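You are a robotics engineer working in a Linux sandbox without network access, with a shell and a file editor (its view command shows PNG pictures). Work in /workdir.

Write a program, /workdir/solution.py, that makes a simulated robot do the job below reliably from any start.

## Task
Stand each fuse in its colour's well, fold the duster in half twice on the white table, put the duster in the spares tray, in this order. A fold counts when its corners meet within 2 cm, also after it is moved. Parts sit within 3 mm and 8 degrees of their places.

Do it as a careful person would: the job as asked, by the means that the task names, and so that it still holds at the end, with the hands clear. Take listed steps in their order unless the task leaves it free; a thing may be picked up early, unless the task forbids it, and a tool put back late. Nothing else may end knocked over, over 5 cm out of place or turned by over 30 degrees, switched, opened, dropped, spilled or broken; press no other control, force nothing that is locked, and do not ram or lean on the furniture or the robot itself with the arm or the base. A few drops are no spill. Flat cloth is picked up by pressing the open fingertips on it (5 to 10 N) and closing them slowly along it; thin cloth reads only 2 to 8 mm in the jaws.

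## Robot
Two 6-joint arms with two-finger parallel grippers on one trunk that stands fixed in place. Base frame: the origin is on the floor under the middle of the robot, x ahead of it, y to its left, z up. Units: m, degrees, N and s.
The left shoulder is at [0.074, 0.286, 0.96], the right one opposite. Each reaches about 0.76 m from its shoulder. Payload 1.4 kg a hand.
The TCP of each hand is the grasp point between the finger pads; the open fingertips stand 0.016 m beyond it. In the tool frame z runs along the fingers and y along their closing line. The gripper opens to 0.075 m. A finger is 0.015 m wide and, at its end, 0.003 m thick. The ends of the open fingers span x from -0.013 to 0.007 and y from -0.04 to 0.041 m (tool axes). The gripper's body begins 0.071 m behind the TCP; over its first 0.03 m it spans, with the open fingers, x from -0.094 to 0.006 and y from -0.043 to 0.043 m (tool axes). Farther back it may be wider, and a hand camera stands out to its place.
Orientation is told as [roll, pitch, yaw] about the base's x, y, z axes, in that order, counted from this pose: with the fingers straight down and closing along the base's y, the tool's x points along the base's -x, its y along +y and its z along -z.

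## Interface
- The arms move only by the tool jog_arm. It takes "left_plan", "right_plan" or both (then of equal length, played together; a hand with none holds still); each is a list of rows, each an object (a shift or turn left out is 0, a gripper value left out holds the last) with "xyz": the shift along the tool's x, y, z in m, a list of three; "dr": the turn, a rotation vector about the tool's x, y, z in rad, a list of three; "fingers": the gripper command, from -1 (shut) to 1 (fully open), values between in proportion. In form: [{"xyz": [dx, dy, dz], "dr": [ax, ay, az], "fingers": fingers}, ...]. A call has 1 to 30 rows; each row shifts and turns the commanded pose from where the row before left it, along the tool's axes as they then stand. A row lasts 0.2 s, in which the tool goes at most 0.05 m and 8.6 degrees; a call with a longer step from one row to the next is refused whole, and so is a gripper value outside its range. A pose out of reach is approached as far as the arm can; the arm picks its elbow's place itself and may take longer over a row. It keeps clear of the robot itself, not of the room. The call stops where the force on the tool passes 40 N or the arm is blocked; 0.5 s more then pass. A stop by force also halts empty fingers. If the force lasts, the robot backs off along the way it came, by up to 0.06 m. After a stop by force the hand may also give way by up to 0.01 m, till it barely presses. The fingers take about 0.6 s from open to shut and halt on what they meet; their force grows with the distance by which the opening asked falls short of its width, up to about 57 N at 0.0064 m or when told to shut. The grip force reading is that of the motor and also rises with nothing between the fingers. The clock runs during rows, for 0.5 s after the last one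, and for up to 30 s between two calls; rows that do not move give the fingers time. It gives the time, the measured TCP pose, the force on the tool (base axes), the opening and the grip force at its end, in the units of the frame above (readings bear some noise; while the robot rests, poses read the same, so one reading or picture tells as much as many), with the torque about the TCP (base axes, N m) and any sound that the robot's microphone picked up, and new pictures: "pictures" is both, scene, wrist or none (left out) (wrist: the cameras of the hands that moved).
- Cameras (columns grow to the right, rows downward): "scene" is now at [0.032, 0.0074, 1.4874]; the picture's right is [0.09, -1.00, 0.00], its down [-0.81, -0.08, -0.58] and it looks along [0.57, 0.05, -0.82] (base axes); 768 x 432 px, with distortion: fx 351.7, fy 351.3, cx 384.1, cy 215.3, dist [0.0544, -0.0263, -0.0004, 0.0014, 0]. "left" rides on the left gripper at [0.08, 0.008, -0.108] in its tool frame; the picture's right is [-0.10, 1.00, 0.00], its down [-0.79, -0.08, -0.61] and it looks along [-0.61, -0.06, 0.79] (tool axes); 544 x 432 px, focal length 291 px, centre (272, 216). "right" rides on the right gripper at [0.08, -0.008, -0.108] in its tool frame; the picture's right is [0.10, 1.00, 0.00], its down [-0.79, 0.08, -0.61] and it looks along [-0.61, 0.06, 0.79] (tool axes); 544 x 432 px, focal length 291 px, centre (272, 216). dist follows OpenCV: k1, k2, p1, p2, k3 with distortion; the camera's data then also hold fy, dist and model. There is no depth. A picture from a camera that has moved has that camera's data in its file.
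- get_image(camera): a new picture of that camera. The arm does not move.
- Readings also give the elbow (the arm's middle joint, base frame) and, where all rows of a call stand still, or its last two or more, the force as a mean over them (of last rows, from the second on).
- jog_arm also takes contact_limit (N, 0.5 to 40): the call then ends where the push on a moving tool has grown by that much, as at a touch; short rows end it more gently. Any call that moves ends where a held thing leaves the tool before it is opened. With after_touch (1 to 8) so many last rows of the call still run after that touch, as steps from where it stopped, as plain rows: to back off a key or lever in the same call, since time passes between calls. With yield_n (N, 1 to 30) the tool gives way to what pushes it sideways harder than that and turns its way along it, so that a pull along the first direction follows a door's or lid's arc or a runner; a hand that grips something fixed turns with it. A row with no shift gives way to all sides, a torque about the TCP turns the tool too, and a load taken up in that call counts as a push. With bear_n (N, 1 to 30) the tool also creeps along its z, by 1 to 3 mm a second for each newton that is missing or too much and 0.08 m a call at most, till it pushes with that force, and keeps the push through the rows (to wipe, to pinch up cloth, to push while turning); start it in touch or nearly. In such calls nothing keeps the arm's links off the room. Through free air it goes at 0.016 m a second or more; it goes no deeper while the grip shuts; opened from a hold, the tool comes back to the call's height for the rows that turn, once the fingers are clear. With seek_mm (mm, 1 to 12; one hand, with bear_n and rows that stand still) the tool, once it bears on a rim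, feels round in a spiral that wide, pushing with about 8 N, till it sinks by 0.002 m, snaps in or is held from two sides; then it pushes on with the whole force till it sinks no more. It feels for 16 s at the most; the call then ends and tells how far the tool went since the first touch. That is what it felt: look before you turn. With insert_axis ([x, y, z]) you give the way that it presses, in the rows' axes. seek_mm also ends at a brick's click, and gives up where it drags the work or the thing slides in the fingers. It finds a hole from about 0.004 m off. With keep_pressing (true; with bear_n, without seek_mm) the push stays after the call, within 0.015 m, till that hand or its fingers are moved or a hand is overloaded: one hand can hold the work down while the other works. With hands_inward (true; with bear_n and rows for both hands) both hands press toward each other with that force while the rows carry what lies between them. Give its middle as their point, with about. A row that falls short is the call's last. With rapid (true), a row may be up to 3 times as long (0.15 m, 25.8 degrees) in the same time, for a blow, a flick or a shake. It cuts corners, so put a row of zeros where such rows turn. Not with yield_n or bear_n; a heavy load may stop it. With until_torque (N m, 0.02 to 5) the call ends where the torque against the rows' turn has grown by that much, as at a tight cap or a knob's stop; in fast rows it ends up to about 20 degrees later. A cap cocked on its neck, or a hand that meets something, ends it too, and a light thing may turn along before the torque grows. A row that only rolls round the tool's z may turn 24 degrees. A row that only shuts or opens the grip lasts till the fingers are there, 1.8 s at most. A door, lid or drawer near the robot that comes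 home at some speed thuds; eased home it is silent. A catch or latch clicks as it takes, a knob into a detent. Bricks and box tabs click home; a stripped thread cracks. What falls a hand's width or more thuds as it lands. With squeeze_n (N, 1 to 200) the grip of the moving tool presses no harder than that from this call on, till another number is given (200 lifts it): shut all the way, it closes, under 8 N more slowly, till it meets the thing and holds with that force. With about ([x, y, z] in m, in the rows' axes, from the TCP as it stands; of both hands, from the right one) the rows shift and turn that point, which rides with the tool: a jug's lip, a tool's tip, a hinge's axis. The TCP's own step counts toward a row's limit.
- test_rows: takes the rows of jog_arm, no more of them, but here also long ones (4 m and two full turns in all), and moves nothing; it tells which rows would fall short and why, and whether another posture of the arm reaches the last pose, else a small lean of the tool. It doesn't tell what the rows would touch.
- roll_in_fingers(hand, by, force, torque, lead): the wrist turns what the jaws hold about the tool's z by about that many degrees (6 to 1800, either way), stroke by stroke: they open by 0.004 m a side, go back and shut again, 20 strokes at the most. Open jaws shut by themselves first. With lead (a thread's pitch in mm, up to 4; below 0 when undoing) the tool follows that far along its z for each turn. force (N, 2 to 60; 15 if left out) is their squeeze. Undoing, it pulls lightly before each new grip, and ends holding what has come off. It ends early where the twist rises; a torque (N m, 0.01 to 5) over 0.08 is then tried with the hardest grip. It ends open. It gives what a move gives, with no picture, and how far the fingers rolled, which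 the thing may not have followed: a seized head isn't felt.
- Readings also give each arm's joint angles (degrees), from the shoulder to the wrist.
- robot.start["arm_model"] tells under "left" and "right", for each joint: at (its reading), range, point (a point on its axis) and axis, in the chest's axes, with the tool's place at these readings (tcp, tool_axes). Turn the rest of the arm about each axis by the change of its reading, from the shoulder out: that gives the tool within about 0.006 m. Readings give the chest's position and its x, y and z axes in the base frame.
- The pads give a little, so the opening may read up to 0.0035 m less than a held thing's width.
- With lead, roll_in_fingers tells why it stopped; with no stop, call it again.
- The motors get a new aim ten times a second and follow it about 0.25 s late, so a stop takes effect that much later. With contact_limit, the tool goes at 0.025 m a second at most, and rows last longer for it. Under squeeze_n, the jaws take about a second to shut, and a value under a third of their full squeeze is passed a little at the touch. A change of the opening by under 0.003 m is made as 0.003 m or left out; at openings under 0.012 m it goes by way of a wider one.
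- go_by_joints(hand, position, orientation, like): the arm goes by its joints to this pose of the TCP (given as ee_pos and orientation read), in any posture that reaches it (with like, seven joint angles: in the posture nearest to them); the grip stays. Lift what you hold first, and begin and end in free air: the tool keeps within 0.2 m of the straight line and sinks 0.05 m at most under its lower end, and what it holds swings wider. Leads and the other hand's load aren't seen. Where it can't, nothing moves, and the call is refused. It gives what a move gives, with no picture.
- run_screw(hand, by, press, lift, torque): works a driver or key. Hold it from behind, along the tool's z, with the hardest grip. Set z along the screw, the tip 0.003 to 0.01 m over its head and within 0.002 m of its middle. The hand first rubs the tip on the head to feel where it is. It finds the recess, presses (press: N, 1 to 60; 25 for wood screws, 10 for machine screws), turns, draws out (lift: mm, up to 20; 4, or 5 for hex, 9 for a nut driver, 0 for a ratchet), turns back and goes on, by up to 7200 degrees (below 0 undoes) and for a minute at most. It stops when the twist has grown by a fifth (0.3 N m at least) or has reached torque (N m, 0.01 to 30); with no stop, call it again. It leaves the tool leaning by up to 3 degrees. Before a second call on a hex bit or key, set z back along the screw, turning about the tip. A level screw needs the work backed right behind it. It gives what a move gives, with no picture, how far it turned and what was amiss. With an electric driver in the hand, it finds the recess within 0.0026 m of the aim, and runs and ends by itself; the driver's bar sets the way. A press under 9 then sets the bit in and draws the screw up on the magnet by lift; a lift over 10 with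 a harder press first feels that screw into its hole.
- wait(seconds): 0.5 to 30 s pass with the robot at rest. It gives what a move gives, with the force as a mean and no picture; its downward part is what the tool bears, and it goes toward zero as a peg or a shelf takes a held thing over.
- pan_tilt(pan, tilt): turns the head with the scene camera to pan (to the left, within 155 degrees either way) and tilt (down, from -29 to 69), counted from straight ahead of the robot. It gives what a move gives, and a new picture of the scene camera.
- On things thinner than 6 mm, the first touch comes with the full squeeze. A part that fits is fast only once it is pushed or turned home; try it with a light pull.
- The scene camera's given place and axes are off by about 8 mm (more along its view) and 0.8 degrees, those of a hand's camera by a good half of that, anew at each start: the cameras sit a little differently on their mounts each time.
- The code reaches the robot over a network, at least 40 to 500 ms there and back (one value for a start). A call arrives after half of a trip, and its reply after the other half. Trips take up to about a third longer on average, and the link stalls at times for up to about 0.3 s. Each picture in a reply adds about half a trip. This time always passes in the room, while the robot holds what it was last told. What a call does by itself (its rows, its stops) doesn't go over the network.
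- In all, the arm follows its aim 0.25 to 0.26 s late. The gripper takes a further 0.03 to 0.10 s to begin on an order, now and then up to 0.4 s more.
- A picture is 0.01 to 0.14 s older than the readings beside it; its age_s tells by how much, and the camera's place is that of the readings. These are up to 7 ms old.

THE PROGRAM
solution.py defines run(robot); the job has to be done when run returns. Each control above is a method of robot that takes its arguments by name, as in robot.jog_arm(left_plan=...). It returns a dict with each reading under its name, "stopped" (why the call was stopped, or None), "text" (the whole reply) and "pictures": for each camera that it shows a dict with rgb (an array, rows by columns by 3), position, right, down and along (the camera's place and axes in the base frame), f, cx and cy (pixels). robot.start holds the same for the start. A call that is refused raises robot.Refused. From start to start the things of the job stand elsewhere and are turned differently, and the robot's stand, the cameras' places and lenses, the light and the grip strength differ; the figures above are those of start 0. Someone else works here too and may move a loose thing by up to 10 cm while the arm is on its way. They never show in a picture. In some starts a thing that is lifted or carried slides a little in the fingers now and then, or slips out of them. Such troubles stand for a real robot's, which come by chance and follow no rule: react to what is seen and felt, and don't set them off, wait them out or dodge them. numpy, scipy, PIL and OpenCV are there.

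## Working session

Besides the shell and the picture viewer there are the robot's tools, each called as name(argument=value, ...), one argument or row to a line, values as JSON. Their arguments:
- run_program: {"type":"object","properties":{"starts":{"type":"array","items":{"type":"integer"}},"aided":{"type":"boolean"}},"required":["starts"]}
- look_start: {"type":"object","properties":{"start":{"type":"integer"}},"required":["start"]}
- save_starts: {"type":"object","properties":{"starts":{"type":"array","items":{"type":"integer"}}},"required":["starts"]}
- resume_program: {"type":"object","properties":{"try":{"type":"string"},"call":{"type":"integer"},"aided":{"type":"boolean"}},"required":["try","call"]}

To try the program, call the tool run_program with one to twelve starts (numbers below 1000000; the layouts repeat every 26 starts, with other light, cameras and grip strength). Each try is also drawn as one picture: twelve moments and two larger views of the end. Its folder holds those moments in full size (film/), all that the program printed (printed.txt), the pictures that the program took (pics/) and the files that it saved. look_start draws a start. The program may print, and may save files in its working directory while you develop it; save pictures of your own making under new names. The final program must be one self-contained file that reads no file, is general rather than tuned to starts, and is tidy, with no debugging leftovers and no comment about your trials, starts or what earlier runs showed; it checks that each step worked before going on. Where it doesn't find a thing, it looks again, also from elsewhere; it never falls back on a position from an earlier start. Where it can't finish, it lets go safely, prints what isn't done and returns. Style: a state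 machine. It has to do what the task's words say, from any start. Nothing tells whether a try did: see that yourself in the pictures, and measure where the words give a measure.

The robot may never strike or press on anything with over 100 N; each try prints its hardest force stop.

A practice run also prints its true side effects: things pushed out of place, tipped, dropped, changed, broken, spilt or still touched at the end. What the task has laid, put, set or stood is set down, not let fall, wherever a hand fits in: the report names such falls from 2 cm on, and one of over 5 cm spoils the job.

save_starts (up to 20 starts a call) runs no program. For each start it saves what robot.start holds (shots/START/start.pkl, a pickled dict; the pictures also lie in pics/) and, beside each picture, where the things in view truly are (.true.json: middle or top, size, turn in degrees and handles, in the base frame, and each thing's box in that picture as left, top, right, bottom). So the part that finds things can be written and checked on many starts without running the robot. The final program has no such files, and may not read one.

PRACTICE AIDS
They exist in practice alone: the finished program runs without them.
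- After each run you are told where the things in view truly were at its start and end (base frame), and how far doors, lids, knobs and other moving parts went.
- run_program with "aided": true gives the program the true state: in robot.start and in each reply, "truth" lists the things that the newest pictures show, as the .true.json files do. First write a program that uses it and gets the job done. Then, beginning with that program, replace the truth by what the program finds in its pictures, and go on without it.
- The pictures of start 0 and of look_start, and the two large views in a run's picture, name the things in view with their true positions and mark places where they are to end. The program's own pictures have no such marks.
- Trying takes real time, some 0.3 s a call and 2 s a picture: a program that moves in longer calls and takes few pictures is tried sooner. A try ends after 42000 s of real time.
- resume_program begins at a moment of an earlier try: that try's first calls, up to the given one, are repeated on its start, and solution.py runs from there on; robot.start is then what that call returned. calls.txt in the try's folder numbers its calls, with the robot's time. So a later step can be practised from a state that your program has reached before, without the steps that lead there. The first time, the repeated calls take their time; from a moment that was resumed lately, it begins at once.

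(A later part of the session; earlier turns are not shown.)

```bash
cd /workdir && cat src/e_job.py src/z_main.py
```

```text
# ------------------------------------------------------------------------------------- the job

# Views of the wells for calibrating: yaw, lean to the left, distance, slant.
RING_VIEWS = {'right': ((0, 0, 0.28, 17), (55, 0, 0.24, 17), (95, 0, 0.25, 17), (-55, 0, 0.24, 17),
                        (0, 16, 0.24, 17), (0, -16, 0.24, 17)),
              'left': ((-60, 0, 0.42, 24), (-110, 0, 0.34, 24), (-70, 0, 0.30, 20), (-15, 0, 0.34, 24))}
FUSE_OPENING = 0.042
TABLE_EDGE = -0.137
EDGE_PINCH = {'left': 0.045, 'right': 0.034}
EDGE_INSET = {'left': 0.022, 'right': 0.014}
FIRST_SHIFT, SLACK, ARC = 0.01, 0.004, 0.014
CREASE_PINCH, CREASE_INSET = 0.045, 0.022
RAISE, ENTRY, HOLD = (0, 0.022), (0.07, 0.029, 55), (0.038, 0.025, 28)
LANDING, LAND_SPAN, LAND_LEFT, SLIP = (0.037, -0.035), 0.104, -0.046, 110
TWO_LAYERS, SQUARE_PIN = 0.00205, (0.075, 0.115)
SCOOP_SLOPE, SQUARE_WAY = 18, ((0.165, -0.022), (0.165, 0.032), (0.09, 0.036))
LAND_Z, LAND_POSE = {'left': 0.028, 'right': 0.02}, (-8, 38, 85)


def fuse_hold(fuse, axes):
    """The TCP for gripping a standing fuse: as deep as its well lets the fingers go."""
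    return fuse.top - 0.017 * UP - axes @ [-0.004, 0.0, -0.001]


class Job:
    """The state machine. Each state is a method that does a step and returns the next state."""

    def __init__(self, robot):
        self.rig, self.tries = Rig(robot), collections.Counter()
        self.tray = None
        self.loose, self.seated = {}, set()
        self.fuse = self.grasp = self.held = None
        self.bench = self.place = self.duster = self.corners = self.pinches = None
        self.felt, self.folds, self.span, self.insets = {}, 0, None, None
        self.to_do = ['stand the fuses in their wells', 'fold the duster twice',
                      'put the duster in the tray']

    def run(self, state):
        while state:
            try:
                state = state()
            except (Trouble, self.rig.robot.Refused) as trouble:
                print('Stopped:', trouble)
                state = None if state == self.give_up else self.give_up
        print('Not done: ' + '; '.join(self.to_do) if self.to_do else 'The job is done.')

    def attempt(self, what, limit):
        self.tries[what] += 1
        if self.tries[what] > limit:
            raise Trouble(f'could not {what}')
        return self.tries[what]

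    def level(self, height):
        return self.tray.table + height

    def park(self, hands=HANDS):
        """Take hands out of the head's view, but not beyond the ends of the table."""
        right = self.tray.origin[1] - 0.15 if self.tray else -0.38
        places = {'left': np.array([0.27, 0.46, 0.96]), 'right': np.array([0.27, max(right, -0.48), 0.96])}
        away = {hand: (places[hand], tool(0)) for hand in hands
                if np.linalg.norm(self.rig.pose(hand)[0] - places[hand]) > 0.03}
        if away:
            self.rig.travel(away, self.level(0.14) if self.tray else 0.94)

    def turn_head(self, attempt):
        """Look another way, differently at each attempt."""
        pan, tilt = self.rig.robot.start['head pan, tilt']
        self.rig.robot.pan_tilt(pan=pan + (-20, 10, -8)[attempt % 3],
                                tilt=min(tilt + (4, -6)[attempt % 2], 68))

    def give_up(self):
        """Set down what the hands hold, let go and draw back."""
        for hand in HANDS:
            if self.tray and 0.001 < self.rig.opening(hand) < 0.025:
                position, axes = self.rig.pose(hand)
                self.rig.move({hand: [(at_level(position, self.level(0.02)), axes)]}, contact_limit=4)
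            self.rig.grip([hand], FUSE_OPENING)
        self.park()

    # -------------------------------------------------------------------------- calibration

    def find_tray(self):
        attempt = self.attempt('find the tray', 6)
        self.tray = None
        self.park()
        self.rig.grip(HANDS, FULL_OPENING)
        if attempt > 1:
            self.turn_head(attempt)
        view = self.rig.picture('scene')
        self.tray = tray_from_rings(view, find_rings(view))
        return self.calibrate if self.tray else self.find_tray

    def calibrate(self):
        rig, shots, tips, whole = self.rig, [], {}, None
        scene = rig.picture('scene')
        for hand in ('right', 'left'):
            for yaw, lean, distance, slant in RING_VIEWS[hand]:
                pose = viewpoint(hand, self.tray.origin, tool(yaw, lean, 90), distance,
                                 self.level(0.13), slant)
                if pose:
                    rig.travel({hand: pose}, self.level(0.13))
                    view = rig.picture(hand)
                    rings = find_rings(view, self.tray)
                    shots.append((hand, view, *rig.reading(hand), rings))
                    if len(rings) == len(COLOURS):
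                        whole = whole or tray_from_rings(view, rings)
            bare = self.tray.point(-0.02, 0.27 + 0.05 * (hand == 'left'), 0.14)
            rig.travel({hand: within_reach(hand, bare, tool(self.tray.yaw))}, self.level(0.13))
            view, (position, axes) = rig.picture(hand), rig.reading(hand)
            self.park([hand])
            ground = np.max([view.rgb] + [shot[1].rgb for shot in shots if shot[0] == hand], 0)
            pixels = fingertip_pixels(ground, view.project(position + OPEN_APEXES @ axes.T))
            if pixels is not None:
                tips[hand] = view, position, axes, pixels
        if whole is None or len(tips) < 2:
            return self.find_tray
        models, head_errors, tray, misfit = calibrate(
            [shot for shot in shots if shot[4]], tips, (scene, find_rings(scene, whole)), whole)
        note('calibrated', misfit, [len(shot[4]) for shot in shots], tray.origin, tray.yaw)
        if misfit > 2:
            return self.find_tray
        rig.models, rig.head_errors, self.tray = models, head_errors, tray
        return self.survey_fuses

    # -------------------------------------------------------------------------------- fuses

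    def seat(self, colour):
        """A fuse as it stands in its well."""
        well = self.tray.well(colour)
        return Fuse(colour, at_level(well, self.level(WELL_FLOOR + FUSE_LENGTH / 2)), UP, well[2])

    def is_seated(self, view, colour):
        seat = self.seat(colour)
        seen = seat.fitted(view, 0.003 * np.eye(3)[:2], reaches=(3, 2))
        hole = view.sample(self.tray.well(colour) + circle(0.5 * WELL_RADIUS, 8)[0])
        if colour_name(hole):
            note('seated?', colour, colour_name(hole), seen.support(view), gap(seen.middle, seat.middle))
        return (colour_name(hole) == colour and seen.support(view) > 0.2
                and gap(seen.middle, seat.middle) < 0.005)

    def note_fuses(self, view, middle, half):
        """Take note of the loose fuses that stand round about a place; tells their colours."""
        found = {}
        for support, fuse in standing_fuses(view, at_level(middle, self.level(FUSE_LENGTH)), half):
            if (support > 0.38 and fuse.colour not in self.seated
                    and self.tray.clearance(fuse.middle) > 0.004):
                found.setdefault(fuse.colour, fuse)
        self.loose.update(found)
        return set(found)

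    def survey_fuses(self):
        """See from the head which fuses are in their wells and where the others are."""
        self.park()
        view = self.rig.look('scene')
        self.tray = locate_tray(view, self.tray) or self.tray
        self.seated = {colour for colour in COLOURS if self.is_seated(view, colour)}
        self.loose = {}
        if len(self.seated) == len(COLOURS):
            self.to_do.remove('stand the fuses in their wells')
            return self.choose_places
        self.note_fuses(view, self.tray.point(0, 0.05), 0.36)
        note('survey', self.seated, {c: f.middle for c, f in self.loose.items()})
        return self.choose_fuse if len(self.loose) + len(self.seated) == len(COLOURS) \
            else self.search_fuses

    def search_fuses(self):
        """Look for the fuses that the head doesn't see with the right hand's camera."""
        self.attempt('find all the fuses', 12)
        for depth, left in ((-0.1, 0.0), (-0.1, -0.14), (-0.1, 0.16), (0.05, 0.22), (0.05, -0.16)):
            target = self.tray.point(depth, left)
            poses = [viewpoint('right', target, tool(yaw), 0.28, self.level(0.13), 20)
                     for yaw in (0, 45, -45, 80)]
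            if any(poses) and len(self.loose) + len(self.seated) < len(COLOURS):
                self.rig.travel({'right': next(filter(None, poses))}, self.level(0.13))
                view = self.rig.look('right')
                self.seated |= {colour for colour in COLOURS if self.is_seated(view, colour)}
                self.note_fuses(view, target, 0.25)
        return self.choose_fuse if self.loose else self.survey_fuses

    def obstacles(self, colour):
        """The middles of the fuses other than this one."""
        others = [fuse for c, fuse in self.loose.items() if c != colour]
        return np.array([fuse.middle for fuse in others + [self.seat(c) for c in self.seated]]
                        ).reshape(-1, 3)

    def plan_grasp(self, fuse):
        """The cost, and the tool axes for picking a fuse up and for standing it in its well."""
        others = self.obstacles(fuse.colour)

        def cost(fuse, yaw, lean, opening):
            axes = tool(yaw, lean)
            position, top = fuse_hold(fuse, axes), fuse.top
            if not (reachable('right', position, axes) and reachable('right', position + 0.06 * UP, axes)):
                return np.inf
            ahead, aside = (others - top) @ toward(yaw), np.abs((others - top) @ toward(yaw + 90))
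            room = np.hypot(np.maximum(np.abs(ahead - 0.008) - 0.02, 0),
                            np.maximum(aside - opening / 2 - 0.012, 0)) - FUSE_RADIUS
            return 6000 * max(0, 0.012 - room.min(initial=1)) + 0.1 * abs(yaw - 10)

        best = np.inf, None, None
        for lean in range(0, 37, 4):
            picks = {yaw: cost(fuse, yaw, lean, FUSE_OPENING) for yaw in range(-90, 121, 10)}
            puts = {yaw: cost(self.seat(fuse.colour), yaw, lean, 0.034) + 0.2 * abs(yaw - self.tray.yaw)
                    for yaw in range(-60, 91, 10)}
            pick, put = min(picks, key=picks.get), min(puts, key=puts.get)
            if picks[pick] + puts[put] + lean < best[0]:
                best = picks[pick] + puts[put] + lean, tool(pick, lean), tool(put, lean)
        return best

    def choose_fuse(self):
        costs = {colour: self.plan_grasp(fuse)[0] + 200 * self.tray.clearance(fuse.middle)
                 + 40 * self.tries[f'pick up the {colour} fuse'] for colour, fuse in self.loose.items()}
        self.fuse = self.loose[min(costs, key=costs.get)]
        return self.approach_fuse

    def approach_fuse(self):
        """Hover over the fuse and see it from close by, till it is where the hand goes down."""
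        rig, colour = self.rig, self.fuse.colour
        self.attempt(f'pick up the {colour} fuse', 10)
        cost, *self.grasp = self.plan_grasp(self.fuse)
        if cost == np.inf:
            raise Trouble(f'the {colour} fuse is out of reach')
        hover = fuse_hold(self.fuse, self.grasp[0]) + 0.06 * UP, self.grasp[0]
        rig.travel({'right': hover}, self.level(0.11), opening=FUSE_OPENING)
        view = rig.look('right')
        if colour not in self.note_fuses(view, self.fuse.middle, 0.13):
            return self.survey_fuses
        moved, self.fuse = gap(self.fuse.middle, self.loose[colour].middle), self.loose[colour]
        note('fuse', colour, self.fuse.middle, 'moved', moved)
        return self.approach_fuse if moved > 0.012 else self.grasp_fuse

    def grasp_fuse(self):
        rig, axes = self.rig, self.grasp[0]
        position = fuse_hold(self.fuse, axes)
        rig.arrive({'right': (position + 0.04 * UP, axes)})
        if rig.move({'right': [(position, axes)]}, step=0.01, onward=True, contact_limit=8):
            rig.jog({'right': [{'fingers': fingers(2 * FUSE_RADIUS + 0.005)}, {'fingers': -1}]})
            if self.holds_fuse():
                position, axes = rig.pose('right')
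                note('grasped', (self.fuse.top - position) @ axes, rig.opening('right'))
                self.held = Fuse(self.fuse.colour, (self.fuse.middle - position) @ axes * [1, 0, 1],
                                 axes[2] * [1, 0, 1])
                return self.carry_fuse
        return self.withdraw

    def holds_fuse(self):
        return (abs(self.rig.opening('right') - 2 * FUSE_RADIUS + 0.001) < 0.004
                and self.rig.reply['right_gripper_force'] > 20)

    def withdraw(self):
        """Open the fingers and rise straight up, clear of the fuses."""
        self.rig.grip(['right'], 0.034 if self.rig.opening('right') < 0.03 else FUSE_OPENING)
        position, axes = self.rig.pose('right')
        self.rig.move({'right': [(at_level(position, max(position[2] + 0.05, self.level(0.1))), axes)]},
                      step=0.015)
        return self.survey_fuses

    def in_hand(self):
        """The held fuse, in the base frame."""
        position, axes = self.rig.pose('right')
        return Fuse(self.held.colour, position + axes @ self.held.middle, axes @ self.held.axis)

    def upright_at(self, foot, axes):
        """The pose, near these axes, that holds the fuse upright with its foot at a point."""
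        axes = turn(np.cross(axes @ self.held.axis, UP)) @ axes
        return foot - axes @ self.held.foot, axes

    def carry_fuse(self):
        """Take the fuse to its well: low where the way is free, else over the other fuses."""
        start, well = self.fuse.foot, self.tray.well(self.fuse.colour)
        others = self.obstacles(self.fuse.colour)

        def free(way):
            points = np.concatenate([np.linspace(a, b, 20) for a, b in zip(way, way[1:])])
            return np.linalg.norm(flat(points[:, None] - others), axis=2).min(initial=1) > 0.038

        ways = [[start, well]] + [[start, well - depth * toward(self.tray.yaw), well]
                                  for depth in (0.05, 0.09, -0.05)]
        way = next(filter(free, ways), None)
        points = np.concatenate([np.linspace(a, b, 2 + int(gap(a, b) / 0.012))[1:]
                                 for a, b in itertools.pairwise([start] + (way or ways[0]))])
        depth, _ = self.tray.local(points)
        ground = np.where(depth > 0.01, TRAY_HEIGHT, WELL_TOP)
        ground = np.clip(ground + 0.02 - self.tray.clearance(points), 0, ground) if way else FUSE_LENGTH + 0.004
        points[:, 2] = self.level(ground + 0.012)
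        rotation = turn_between(*self.grasp)
        route = [within_reach('right', *self.upright_at(point, turn(share * rotation) @ self.grasp[0]))
                 for point, share in zip(points, np.linspace(0, 1, len(points)))]
        route.append(self.upright_at(well + 0.012 * UP, self.grasp[1]))
        self.rig.move({'right': route}, step=0.02)
        return self.aim_fuse if self.holds_fuse() else self.withdraw

    def aim_fuse(self):
        """See how the fuse sits in the fingers, and where its well is."""
        self.attempt(f'get the {self.fuse.colour} fuse into its well', 8)
        view, expected = self.rig.look('right'), self.in_hand()
        position, axes = self.rig.pose('right')
        seen = held_fuse(view, expected, axes)
        note('in hand', seen.support(view), (seen.foot - expected.foot) @ axes,
             np.degrees(np.cross(expected.axis, seen.axis)) @ axes)
        if seen.support(view) > 0.3:
            self.held = Fuse(seen.colour, (seen.middle - position) @ axes, seen.axis @ axes)
        tray = locate_tray(view, self.tray)
        if tray is None:
            self.rig.shift('right', 0.06 * UP)
            tray = locate_tray(self.rig.look('scene'), self.tray)
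            if tray is None:
                return self.aim_fuse
        moved, self.tray = gap(tray.well(seen.colour), self.tray.well(seen.colour)), tray
        note('tray moved', moved)
        if moved < 0.012:
            return self.insert_fuse
        self.fuse = self.in_hand()
        self.grasp[0] = self.rig.pose('right')[1]
        return self.carry_fuse

    def insert_fuse(self):
        rig, colour = self.rig, self.fuse.colour
        well = self.tray.well(colour)
        floor = at_level(well, self.level(WELL_FLOOR))
        rig.arrive({'right': self.upright_at(well + 0.004 * UP, self.grasp[1])}, 0.0007, 4)
        rig.move({'right': [self.upright_at(floor - 0.003 * UP, self.grasp[1])]}, step=0.006, onward=True)
        note('  lowered', 1e3 * (self.in_hand().foot - floor), rig.reply['right_wrist_force'])
        if not self.holds_fuse():
            return self.withdraw
        if 0.003 < self.in_hand().foot[2] - floor[2] < 0.013:
            rig.move({'right': [self.upright_at(floor - 0.016 * UP, self.grasp[1])]}, step=0.006,
                     onward=True)
            note('  pushed', 1e3 * (self.in_hand().foot - floor), rig.reply['right_wrist_force'])
        if self.in_hand().foot[2] > floor[2] + 0.008:
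            rig.move({'right': [self.upright_at(well + 0.012 * UP, self.grasp[1])]}, step=0.012,
                     onward=True)
            return self.aim_fuse
        rig.move({'right': [rig.pose('right')]}, step=0.006, onward=True)
        return self.withdraw



def run(robot):
    job = Job(robot)
    job.run(job.find_tray)
```

```bash
cd /workdir && cat src/a_geom.py src/b_vision.py
```

```text
"""Stand the fuses in their wells, fold the duster twice and lay it in the spares tray.

The job is a state machine (class Job, at the end). Both arms and all three cameras are first
calibrated against the coloured rings of the wells, so that everything afterwards is measured
and commanded in one frame, which is the base frame as far as it can be told.
"""
import collections
import copy
import itertools

import cv2
import numpy as np
from scipy import ndimage
from scipy.spatial.transform import Rotation

HANDS = ('left', 'right')
SIDE = {'left': 1, 'right': -1}
COLOURS = ('green', 'red', 'blue', 'yellow', 'white')
UP = np.array([0.0, 0.0, 1.0])

# The robot (m).
ARM_BASE = {'left': np.array([0.06, 0.3, 0.96]), 'right': np.array([0.06, -0.3, 0.96])}
SHOULDER_OFFSET, UPPER_ARM, FOREARM, WRIST_LINK = 0.02, 0.264, 0.2523, 0.0735
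ELBOW_STRAIGHT = 13.76                        # the elbow's reading when the arm is straight
WRIST_IN_TOOL = np.array([-0.044, 0.0, -0.167])
CAMERA_IN_TOOL = np.array([0.08, 0.0, -0.108])
FINGERTIPS = np.array([0.002, 0.0, 0.016])
OPEN_APEXES = np.array([[0.0046, -0.0398, 0.0158], [0.0046, 0.0398, 0.0158]])  # as the camera sees
FULL_OPENING = 0.075
JOINT_STIFFNESS = np.array([80.0, 80, 80, 40, 10, 10])      # N m per rad
STAND_FRONT, STAND_TOP = 0.175, 0.92          # the plate that carries the arms

# The things (m).
FUSE_LENGTH, FUSE_CAP, FUSE_BEVEL = 0.058, 0.014, 0.0003
FUSE_RADIUS, FUSE_BODY, FUSE_DOT = 0.011, 0.0108, 0.005     # radii of caps, body and coloured dot
RING_RADIUS, WELL_RADIUS, WELL_PITCH = 0.0211, 0.012, 0.051
WELL_TOP, WELL_FLOOR = 0.0222, 0.004          # over the table
TRAY_FRONT, TRAY_BACK, TRAY_HALF_WIDTH, TRAY_HEIGHT = -0.033, 0.287, 0.128, 0.03  # from the wells
TRAY_BAY = 0.158                              # from the wells to the middle of the duster's bay
BAY_HALF, BAY_FLOOR = 0.123, 0.004
DUSTER_SIDE, LAYER, PRESSED_LAYER = 0.37, 0.002, 0.00075


class Trouble(Exception):
    """A step that cannot be finished."""


# ---------------------------------------------------------------------------------- geometry

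def unit(v):
    v = np.asarray(v, float)
    return v / max(np.linalg.norm(v), 1e-12)


def flat(v):
    return np.asarray(v, float) * [1, 1, 0]


def gap(a, b):
    """The level distance between two points."""
    return float(np.linalg.norm(flat(a) - flat(b)))


def at_level(p, z):
    return np.array([p[0], p[1], z])


def toward(degrees):
    return np.array([np.cos(np.radians(degrees)), np.sin(np.radians(degrees)), 0.0])


def heading(v):
    return float(np.degrees(np.arctan2(v[1], v[0])))


def wrapped(degrees, period=360):
    return (degrees + period / 2) % period - period / 2


def turn(vector):
    return Rotation.from_rotvec(vector).as_matrix()


def turn_between(start, end):
    """The rotation vector, in base axes, that takes one set of axes to another."""
    return Rotation.from_matrix(end @ start.T).as_rotvec()


def axes_of(roll, pitch, yaw):
    return Rotation.from_euler('xyz', [roll, pitch, yaw], degrees=True).as_matrix() * [-1, 1, -1]


def tool(yaw, lean=0.0, bearing=None):
    """Tool axes, fingers down and turned by yaw, then leaned to point toward the bearing."""
    bearing = yaw if bearing is None else bearing
    return turn(-np.radians(lean) * toward(bearing + 90)) @ axes_of(0, 0, yaw)


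def stance(yaw, lean, tilt):
    """Tool axes that are leaned to point ahead, with the wrist then tilted over to the left."""
    return turn(-np.radians(tilt) * toward(yaw)) @ tool(yaw, lean)


def sidelong(bearing, slope, roll):
    """Tool axes that point along a bearing, down a slope. Rolled by 90, they close upright."""
    axes = tool(bearing, 90 - slope)
    return turn(-np.radians(roll) * axes[:, 2]) @ axes


def tips_at(point, axes):
    """The pose that has the fingertips at a point."""
    return point - axes @ FINGERTIPS, axes


def posture(hand, position, axes):
    """Joint angles (degrees), joint axes and points on them for a TCP pose."""
    wrist = position + axes @ WRIST_IN_TOOL
    out = unit(flat(wrist - ARM_BASE[hand]))
    side = np.cross(UP, out)
    link = unit(axes[:, 2] - side * (axes[:, 2] @ side))
    shoulder = ARM_BASE[hand] + SHOULDER_OFFSET * out
    knuckle = wrist - WRIST_LINK * link
    span = knuckle - shoulder
    cosine = (span @ span - UPPER_ARM ** 2 - FOREARM ** 2) / (2 * UPPER_ARM * FOREARM)
    bend = np.arccos(np.clip(cosine, -1, 1))
    lift = np.arctan2(span @ out, span[2]) - np.arctan2(FOREARM * np.sin(bend),
                                                       UPPER_ARM + FOREARM * np.cos(bend))
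    elbow = shoulder + UPPER_ARM * (np.sin(lift) * out + np.cos(lift) * UP)
    pitch = np.arctan2(link @ out, link[2]) % (2 * np.pi) - lift - bend
    across = np.cross(side, link)
    roll = np.arctan2(np.cross(across, axes[:, 0]) @ axes[:, 2], across @ axes[:, 0])
    angles = np.degrees([np.arctan2(out[1], out[0]), lift, bend, pitch,
                         np.arcsin(axes[:, 2] @ side), roll])
    angles[2:4] += [ELBOW_STRAIGHT, -ELBOW_STRAIGHT]
    return (angles, np.array([UP, side, side, side, -across, axes[:, 2]]),
            np.array([ARM_BASE[hand], shoulder, elbow, knuckle, wrist, wrist]))


def reachable(hand, position, axes, elbow=38):
    """Whether the arm takes this pose with its joints off their ends, and clear of its stand."""
    q = posture(hand, position, axes)[0]
    if not (q[1] < 110 and elbow < q[2] < 166 and abs(q[3]) < 83 and abs(q[4]) < 75
            and abs(q[5]) < 112):
        return False
    body = [CAMERA_IN_TOOL] + [[x, y, -0.085] for x in (-0.075, -0.01) for y in (-0.04, 0.04)]
    points = position + np.array(body) @ axes.T
    return bool(np.all((points[:, 0] > STAND_FRONT + 0.03) | (points[:, 2] > STAND_TOP + 0.03)))


class View:
    """A picture with its camera's pose and lens."""

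    def __init__(self, picture):
        self.rgb, self.edges = picture['rgb'], None
        self.position = np.array(picture['position'], float)
        u, _, vt = np.linalg.svd(np.array([picture[k] for k in ('right', 'down', 'along')]).T)
        self.axes = u @ vt
        self.focal = np.array([picture['f'], picture.get('fy', picture['f'])])
        self.centre = np.array([picture['cx'], picture['cy']]) - 0.5
        self.dist = np.array(picture.get('dist', np.zeros(5)), float)

    def moved(self, shift, rotation, pivot=None):
        pivot = self.position if pivot is None else pivot
        other, matrix = copy.copy(self), turn(rotation)
        other.position = pivot + shift + matrix @ (self.position - pivot)
        other.axes = matrix @ self.axes
        return other

    def distorted(self, n):
        k1, k2, p1, p2, k3 = self.dist
        x, y = n[..., 0], n[..., 1]
        r2 = np.minimum(x * x + y * y, 2.0)
        gain = 1 + r2 * (k1 + r2 * (k2 + r2 * k3))
        return np.stack([x * gain + 2 * p1 * x * y + p2 * (r2 + 2 * x * x),
                         y * gain + 2 * p2 * x * y + p1 * (r2 + 2 * y * y)], -1)

    def project(self, points):
        local = (np.asarray(points) - self.position) @ self.axes
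        n = local[..., :2] / np.maximum(local[..., 2:], 1e-3)
        return (self.distorted(n) if self.dist.any() else n) * self.focal + self.centre

    def rays(self, pixels):
        n = seen = (np.asarray(pixels, float) - self.centre) / self.focal
        for _ in range(5 if self.dist.any() else 0):
            n = n + seen - self.distorted(n)
        return np.concatenate([n, np.ones_like(n[..., :1])], -1) @ self.axes.T

    def on_level(self, pixels, z):
        rays = self.rays(pixels)
        return self.position + rays * (z - self.position[2]) / np.minimum(rays[..., 2:], -1e-3)

    def shows(self, points, margin=0):
        pixels, size = self.project(points), np.array(self.rgb.shape[1::-1])
        return np.all((pixels >= margin) & (pixels <= size - 1 - margin), -1)

    def sample(self, points, image=None):
        """The picture's values (or those of an image of its size) at some points in space."""
        pixels = self.project(points).astype(np.float32)
        grid = pixels.reshape(1, -1, 2) if pixels.ndim < 3 else pixels
        values = cv2.remap(self.rgb if image is None else image, grid, None, cv2.INTER_LINEAR,
                           borderMode=cv2.BORDER_REPLICATE)
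        return values.reshape(pixels.shape[:-1] + values.shape[2:])


class Plan:
    """A level grid of points, onto which pictures are laid to be seen from straight above."""

    def __init__(self, middle, half, cell):
        self.cell, self.origin = cell, np.asarray(middle, float) - [half, half, 0]
        steps = np.arange(int(round(2 * half / cell)) + 1)
        self.points = self.point(np.stack(np.meshgrid(steps, steps), -1))

    def point(self, cells):
        cells = np.asarray(cells, float)
        return self.origin + self.cell * np.concatenate([cells, 0 * cells[..., :1]], -1)

    def cells(self, points):
        return (np.asarray(points) - self.origin)[..., :2] / self.cell


class Frame:
    """A place with a heading; points are told by how far ahead, to the left and up they lie."""

    def __init__(self, origin, yaw):
        self.origin, self.yaw = np.asarray(origin, float), float(yaw)

    def point(self, depth, left, height=0.0):
        return self.origin + depth * toward(self.yaw) + left * toward(self.yaw + 90) + height * UP

    def local(self, points):
        offset = np.asarray(points) - self.origin
        return offset @ toward(self.yaw), offset @ toward(self.yaw + 90)


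class Tray(Frame):
    """The spares tray, placed by its middle well; heights count from the table."""

    def __init__(self, origin, yaw, order):
        super().__init__(origin, yaw)
        self.order, self.table = list(order), self.origin[2] - WELL_TOP

    def point(self, depth, left, height=0.0):
        return super().point(depth, left, height - WELL_TOP)

    def well(self, colour):
        return self.point(0, WELL_PITCH * (2 - self.order.index(colour)), WELL_TOP)

    def clearance(self, points):
        """How far points lie outside the tray's outline (below zero: inside)."""
        depth, left = self.local(points)
        return np.maximum(np.maximum(TRAY_FRONT - depth, depth - TRAY_BACK),
                          np.abs(left) - TRAY_HALF_WIDTH)


# --------------------------------------------------------------------------- colours and edges

def colour_masks(rgb):
    """For each colour of the rings and fuses, and the duster's orange: where a picture has it."""
    hsv = cv2.cvtColor(np.float32(rgb).reshape(1, -1, 3), cv2.COLOR_RGB2HSV).reshape(np.shape(rgb))
    hue, saturation, value = hsv[..., 0], hsv[..., 1], hsv[..., 2]
    vivid = (saturation > 0.3) & (value > 45)
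    return {'white': (saturation < 0.25) & (value > 105),
            'red': vivid & ((hue < 11) | (hue > 320)),
            'orange': vivid & (hue >= 11) & (hue < 37),
            'yellow': vivid & (hue >= 37) & (hue < 75),
            'green': vivid & (hue >= 90) & (hue < 180),
            'blue': vivid & (saturation > 0.42) & (hue >= 200) & (hue < 260)}


def colour_name(samples):
    """The name of the colour that most of some pixels have, if it is a ring's or fuse's."""
    masks = colour_masks(samples)
    return next((colour for colour in COLOURS if masks[colour].mean() > 0.5), None)


def edge_field(image, soft=0.025):
    """Edges as complex numbers: the length (up to 1) tells how plain, half the angle the normal."""
    logs = cv2.GaussianBlur(np.log(image.astype(np.float32) + 20), (0, 0), 0.7)
    slope = (cv2.Scharr(logs, -1, 1, 0) + 1j * cv2.Scharr(logs, -1, 0, 1)) / 32
    field = (slope ** 2).mean(2)
    return np.dstack([field.real, field.imag]) / (np.abs(field) + soft ** 2)[..., None]


def edge_support(view, points, tangents):
    """For each point of a model's outline, how well the picture has an edge along it (-1 to 1)."""
    if view.edges is None:
        view.edges = edge_field(view.rgb)
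    run = view.project(points + 1e-3 * tangents) - view.project(points)
    angle = 2 * np.arctan2(run[..., 1], run[..., 0])
    seen = view.sample(points, view.edges)
    return -(seen[..., 0] * np.cos(angle) + seen[..., 1] * np.sin(angle)) * view.shows(points)


def fit_outline(view, outline, spread, reaches=(6, 3, 2)):
    """Draw a model's outline (points, tangents and weights) onto the nearest edges in a picture.

    Gives the model's parameters, which start from zero and are held to it by their spread."""
    x, image = np.zeros(len(spread)), view.rgb.astype(np.float32)
    for reach in reaches:
        points, tangents, weights = outline(x)
        pixels = view.project(points)
        normals = (view.project(points + 1e-3 * tangents) - pixels)[:, ::-1] * [1, -1]
        normals /= np.linalg.norm(normals, axis=1, keepdims=True) + 1e-9
        steps = np.arange(-reach - 1, reach + 1.01, 0.25)
        grid = (pixels[:, None] + steps[:, None] * normals[:, None]).astype(np.float32)
        profiles = cv2.remap(image, grid, None, cv2.INTER_CUBIC, borderMode=cv2.BORDER_REPLICATE)
        slopes = np.linalg.norm(profiles[:, 8:] - profiles[:, :-8], axis=2)
        best = (slopes * (1 - 0.5 * (steps[4:-4] / reach) ** 2)).argmax(1)
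        targets = pixels + steps[4:-4][best, None] * normals
        trust = weights * view.shows(points, 3) * np.minimum(slopes.max(1) / 50, 1)

        def misfit(x):
            offsets = ((view.project(outline(x)[0]) - targets) * normals).sum(1)
            return np.concatenate([trust * offsets, x / spread])
        x = robust_fit(misfit, x, spread, scale=reach / 4, rounds=4)
    return x


def robust_fit(misfit, x, spread, scale, rounds):
    """Least squares that heeds large misfits less; the last len(x) misfits are plain priors."""
    for _ in range(rounds):
        now = misfit(x)
        slopes = np.array([misfit(x + step) - now for step in np.diag(spread) * 1e-3]).T * 1e3
        weights = (1 + (now / scale) ** 2) ** -0.5
        weights[-len(x):] = 1
        x = x - spread * np.linalg.lstsq(slopes * weights[:, None], now * weights, rcond=None)[0]
    return x


def circle(radius, count=36):
    """Points round a level circle about the origin, and their tangents."""
    angles = np.linspace(0, 2 * np.pi, count, False)
    spokes = np.stack([np.cos(angles), np.sin(angles), 0 * angles], 1)
    return radius * spokes, np.cross(UP, spokes)


# -------------------------------------------------------------------------------------- the tray

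def find_rings(view, tray=None):
    """The empty wells' rings that are wholly in view: {colour: pixels of the outer edge}.

    A rough place of the tray tells how large they have to look."""
    zoom = 3
    value = cv2.resize(view.rgb.max(2), None, fx=zoom, fy=zoom, interpolation=cv2.INTER_CUBIC)
    found = {}
    for level in (125, 150, 105, 175, 85):
        outlines, tree = cv2.findContours((value > level).astype(np.uint8), cv2.RETR_CCOMP,
                                          cv2.CHAIN_APPROX_NONE)
        for hole, (_, _, _, parent) in zip(outlines, tree[0] if outlines else ()):
            if parent < 0 or len(hole) < 25:
                continue
            rim = outlines[parent]
            if not 0.12 < cv2.contourArea(hole) / cv2.contourArea(rim) < 0.48:
                continue
            (middle, size, _), hole_middle = cv2.fitEllipse(rim), cv2.fitEllipse(hole)[0]
            roundness = np.pi * size[0] * size[1] / 4 / cv2.contourArea(rim)
            if (abs(roundness - 1) > 0.008 + 0.8 / size[0]
                    or np.hypot(*np.subtract(middle, hole_middle)) > 0.12 * size[0]):
                continue
            rim = (rim[np.linspace(0, len(rim), 20, False).astype(int), 0] - 1) / zoom
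            width = tray and np.ptp(view.on_level(rim, tray.origin[2]), axis=0)[:2]
            if tray and np.abs(width / (2 * RING_RADIUS) - 1).max() > 0.4:
                continue
            band = np.round(rim + 0.22 * (rim.mean(0) - rim)).astype(int)
            colour = colour_name(view.rgb[band[:, 1], band[:, 0]])
            if colour and value[int(middle[1]), int(middle[0])] < 75:
                found.setdefault(colour, rim)
    return found


def tray_from_rings(view, rings):
    """A first placing of the tray from a view of three or more of its rings, or None."""
    rays = {c: view.on_level(rim.mean(0), view.position[2] - 1) - view.position
            for c, rim in rings.items()}
    order = sorted(rays, key=lambda c: -rays[c][1])
    if len(order) < 3:
        return None
    row = np.array([rays[c] for c in order])
    steps = np.linalg.norm(np.diff(row, axis=0), axis=1)
    places = np.cumsum([0, *np.round(steps / steps.min())])
    step, first = np.polyfit(places, row, 1)
    if places[-1] > 4 or np.abs(first + places[:, None] * step - row).max() > 0.15 * steps.min():
        return None
    middle = (first + step * places[-1] / 2) * WELL_PITCH / np.linalg.norm(step)
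    return Tray(view.position + middle, heading(step) + 90, order)


def ring_misfit(view, rings, tray):
    """How far, in pixels, the edges seen lie from the rings of this tray."""
    misfit = [np.zeros(0)]
    for colour, rim in rings.items():
        well = tray.well(colour)
        radii = np.linalg.norm(view.on_level(rim, well[2]) - well, axis=1)
        misfit.append((radii - RING_RADIUS) * view.focal[0] / np.linalg.norm(well - view.position))
    return np.concatenate(misfit)


def locate_tray(view, tray):
    """The tray as it lies now, near its last place, from what is seen of its rings; or None."""
    plan = Plan(tray.origin, 0.26, 0.002)
    masks, seen = colour_masks(view.sample(plan.points)), view.shows(plan.points)
    radii = np.hypot(*np.mgrid[-14:15, -14:15]) * plan.cell
    band = (radii > WELL_RADIUS) & (radii < RING_RADIUS)
    beyond = (radii > RING_RADIUS + 0.001) & (radii < RING_RADIUS + 0.005)
    kernel = np.float32(band / band.sum() - 1.3 * beyond / beyond.sum())
    rings = {c: np.maximum(cv2.filter2D(np.float32(masks[c] & seen), -1, kernel), 0)
             for c in tray.order}
    best, found = 0.8, None
    for change in sorted(range(-30, 31, 2), key=abs):
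        turned, score = Tray(tray.origin, tray.yaw + change, tray.order), 0
        for colour, ring in rings.items():
            dx, dy = (turned.well(colour) - tray.origin)[:2] / plan.cell
            score = score + cv2.warpAffine(ring, np.array([[1, 0, -dx], [0, 1, -dy]]), ring.shape)
        if score.max() > best + 0.01:
            best, row_column = score.max(), np.unravel_index(score.argmax(), score.shape)
            found = Tray(plan.point(row_column[::-1]), turned.yaw, tray.order)
    if found is None:
        return None
    spokes, tangents = circle(RING_RADIUS)
    tangents = np.tile(tangents, (len(tray.order), 1))
    plain = np.concatenate([colour_masks(view.sample(found.well(c) + 0.8 * spokes))[c]
                            & ~colour_masks(view.sample(found.well(c) + 1.2 * spokes))[c]
                            for c in tray.order])

    def placed(x):
        return Tray(found.origin + [x[0], x[1], 0], found.yaw + x[2], tray.order)

    def outline(x):
        return np.concatenate([placed(x).well(c) + spokes for c in tray.order]), tangents, plain
    return placed(fit_outline(view, outline, np.array([0.005, 0.005, 2.0]), (4, 2)))


def fingertip_pixels(rgb, expected):
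    """The pixels of the two dark fingertips against a light ground, or None."""
    value, zoom, tips = rgb.max(2).astype(np.float32), 4, []
    for left, top in np.round(expected).astype(int) - 30:
        patch = cv2.resize(value[top:top + 75, left:left + 60], None, fx=zoom, fy=zoom,
                           interpolation=cv2.INTER_CUBIC)
        dark, light = np.percentile(patch, [3, 70])
        labels = ndimage.label(patch < (dark + light) / 2)[0]
        if light < 1.5 * dark or not labels[-1].any():
            return None
        rows, columns = np.nonzero(labels == np.bincount(labels[-1][labels[-1] > 0]).argmax())
        end = columns[rows < rows.min() + 2 * zoom]
        if rows.min() == 0 or np.ptp(end) > 12 * zoom:
            return None
        tips.append([left + (end.mean() - 1.5) / zoom, top + (rows.min() - 2) / zoom])
    return np.array(tips)


# ------------------------------------------------------------------------------------- the fuses

class Fuse:
    """A fuse's colour and pose; its axis points to the upper end."""

    def __init__(self, colour, middle, axis=UP, hidden_below=0.0):
        self.colour, self.middle, self.axis = colour, np.asarray(middle, float), unit(axis)
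        self.hidden_below = hidden_below
        self.top = self.middle + FUSE_LENGTH / 2 * self.axis
        self.foot = self.middle - FUSE_LENGTH / 2 * self.axis

    def spokes(self, view, angles):
        """Unit vectors across the axis, counted from the side that faces the camera."""
        sight = view.position - self.middle
        facing = unit(sight - self.axis * (sight @ self.axis))
        return np.outer(np.cos(angles), facing) + np.outer(np.sin(angles), np.cross(self.axis, facing))

    def outline(self, view):
        """Points, tangents and weights of the edges that the camera should see."""
        sight = view.position - self.middle
        across = np.linalg.norm(np.cross(sight, self.axis))
        limb = np.arccos(min(FUSE_RADIUS / max(across, 1e-6), 1))
        end, rim = FUSE_LENGTH / 2, FUSE_LENGTH / 2 - FUSE_CAP
        front, whole = np.linspace(-limb, limb, 13)[1:-1], np.linspace(0, 2 * np.pi, 20, False)
        face = min(abs(unit(sight) @ self.axis) * 2, 1)
        flank = min(across / np.linalg.norm(sight) * 2.5, 1)
        near = np.sign(sight @ self.axis)
        parts = []
        for along, radius, angles, weight in (
                (near * (end - FUSE_BEVEL), FUSE_RADIUS - FUSE_BEVEL, whole, face),
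                (near * end, FUSE_DOT, whole[::2], face), (near * rim, FUSE_RADIUS, front, flank),
                (-near * rim, FUSE_BODY, front, flank),
                (-near * (end - FUSE_BEVEL), FUSE_RADIUS - FUSE_BEVEL, front, 0.5 * flank)):
            spokes = self.spokes(view, angles)
            parts.append((self.middle + along * self.axis + radius * spokes,
                          np.cross(self.axis, spokes), np.full(len(angles), weight)))
        line = self.middle + np.outer(np.linspace(-0.9 * end, 0.9 * end, 12), self.axis)
        for spoke in self.spokes(view, [-limb, limb]):
            parts.append((line + FUSE_BODY * spoke, np.tile(self.axis, (12, 1)), np.full(12, flank)))
        points, tangents, weights = (np.concatenate(part) for part in zip(*parts))
        return points, tangents, weights * (points[:, 2] > self.hidden_below)

    def support(self, view):
        """How well the picture bears this fuse out (0 to 1), in its edges and its colour."""
        points, tangents, weights = self.outline(view)
        along = np.linspace(-0.7, 0.7, 5)[:, None, None] * (FUSE_LENGTH / 2 - FUSE_CAP) * self.axis
        body = self.middle + along + FUSE_RADIUS * self.spokes(view, [-0.5, 0, 0.5])
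        share = colour_masks(view.sample(body[body[..., 2] > self.hidden_below]))[self.colour].mean()
        sight = unit(view.position - self.middle)
        if abs(sight @ self.axis) > 0.7:
            dot = self.top + circle(0.5 * FUSE_DOT, 6)[0]
            share = max(share, colour_masks(view.sample(dot))[self.colour].mean() - 0.2)
        return (edge_support(view, points, tangents) @ weights / weights.sum()) * min(1, share / 0.6)

    def fitted(self, view, shifts, turns=(), reaches=(6, 3, 2)):
        """This fuse, fitted to a picture; it may shift and turn by about the vectors given."""
        def placed(x):
            return Fuse(self.colour, self.middle + x[:len(shifts)] @ np.array(shifts),
                        turn(x[len(shifts):] @ np.reshape(turns, (-1, 3))) @ self.axis,
                        self.hidden_below)
        return placed(fit_outline(view, lambda x: placed(x).outline(view),
                                  np.ones(len(shifts) + len(turns)), reaches))


def standing_fuses(view, middle, half):
    """The upright fuses whose tops lie round about middle, the plainest first: (support, fuse)."""
    plan = Plan(middle, half, 0.001)
    field = edge_field(view.sample(plan.points)) * view.shows(plan.points)[..., None]
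    reach = np.arange(-14, 15)
    offsets = reach[None] + 1j * reach[:, None]
    score = 0
    for radius, weight in ((FUSE_RADIUS, 0.65), (FUSE_DOT, 0.35)):
        band = np.exp(-0.5 * (np.abs(offsets) - radius / plan.cell) ** 2 / 0.7 ** 2)
        kernel = weight * band / band.sum() * np.exp(2j * np.angle(offsets))
        score = score + sum(cv2.filter2D(field[..., k], -1, part.astype(np.float32))
                            for k, part in enumerate((kernel.real, kernel.imag)))
    peaks = np.argwhere((score == ndimage.maximum_filter(score, 15)) & (score > 0.28))
    found = []
    for row, column in sorted(peaks, key=lambda peak: -score[tuple(peak)])[:25]:
        top = plan.point([column, row])
        colour = colour_name(view.sample(top + circle(0.5 * FUSE_DOT, 8)[0]))
        cap = np.median(view.sample(top + circle(0.72 * FUSE_RADIUS, 12)[0]), 0)
        if colour and np.ptp(cap) < 0.3 * cap.max() and cap.max() > 70:
            fuse = Fuse(colour, top - FUSE_LENGTH / 2 * UP)
            fuse = fuse.fitted(view, 0.002 * np.eye(3)[:2], reaches=(2,))
            found.append((min(fuse.support(view), 1.3 * score[row, column]), fuse))
    return sorted(found, key=lambda f: -f[0])


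def held_fuse(view, expected, axes):
    """The fuse in the fingers of a tool with these axes; it may have slid or swung in them."""
    def guesses(slides, swings):
        return sorted((Fuse(expected.colour, expected.middle + slide * expected.axis + aside * axes[:, 0],
                            turn(swing * axes[:, 1]) @ expected.axis)
                       for slide in slides for swing in swings for aside in np.arange(-8, 9) * 0.001),
                      key=lambda fuse: -fuse.support(view))

    def fitted(fuse, slide, swing):
        return fuse.fitted(view, (axes * [0.002, 0.001, slide]).T, (axes * [0.005, swing, 0]).T[:2], (3, 2))

    firm = fitted(guesses([0], [0])[0], 0.0003, 0.006)
    if firm.support(view) > 0.6:
        return firm
    slid = [fitted(fuse, 0.001, 0.02)
            for fuse in guesses(np.arange(-0.027, 0.007, 0.003), np.arange(-0.24, 0.25, 0.08))[:4]]
    return max([firm] + slid, key=lambda fuse: fuse.support(view) + 0.1 * (fuse is firm))
```

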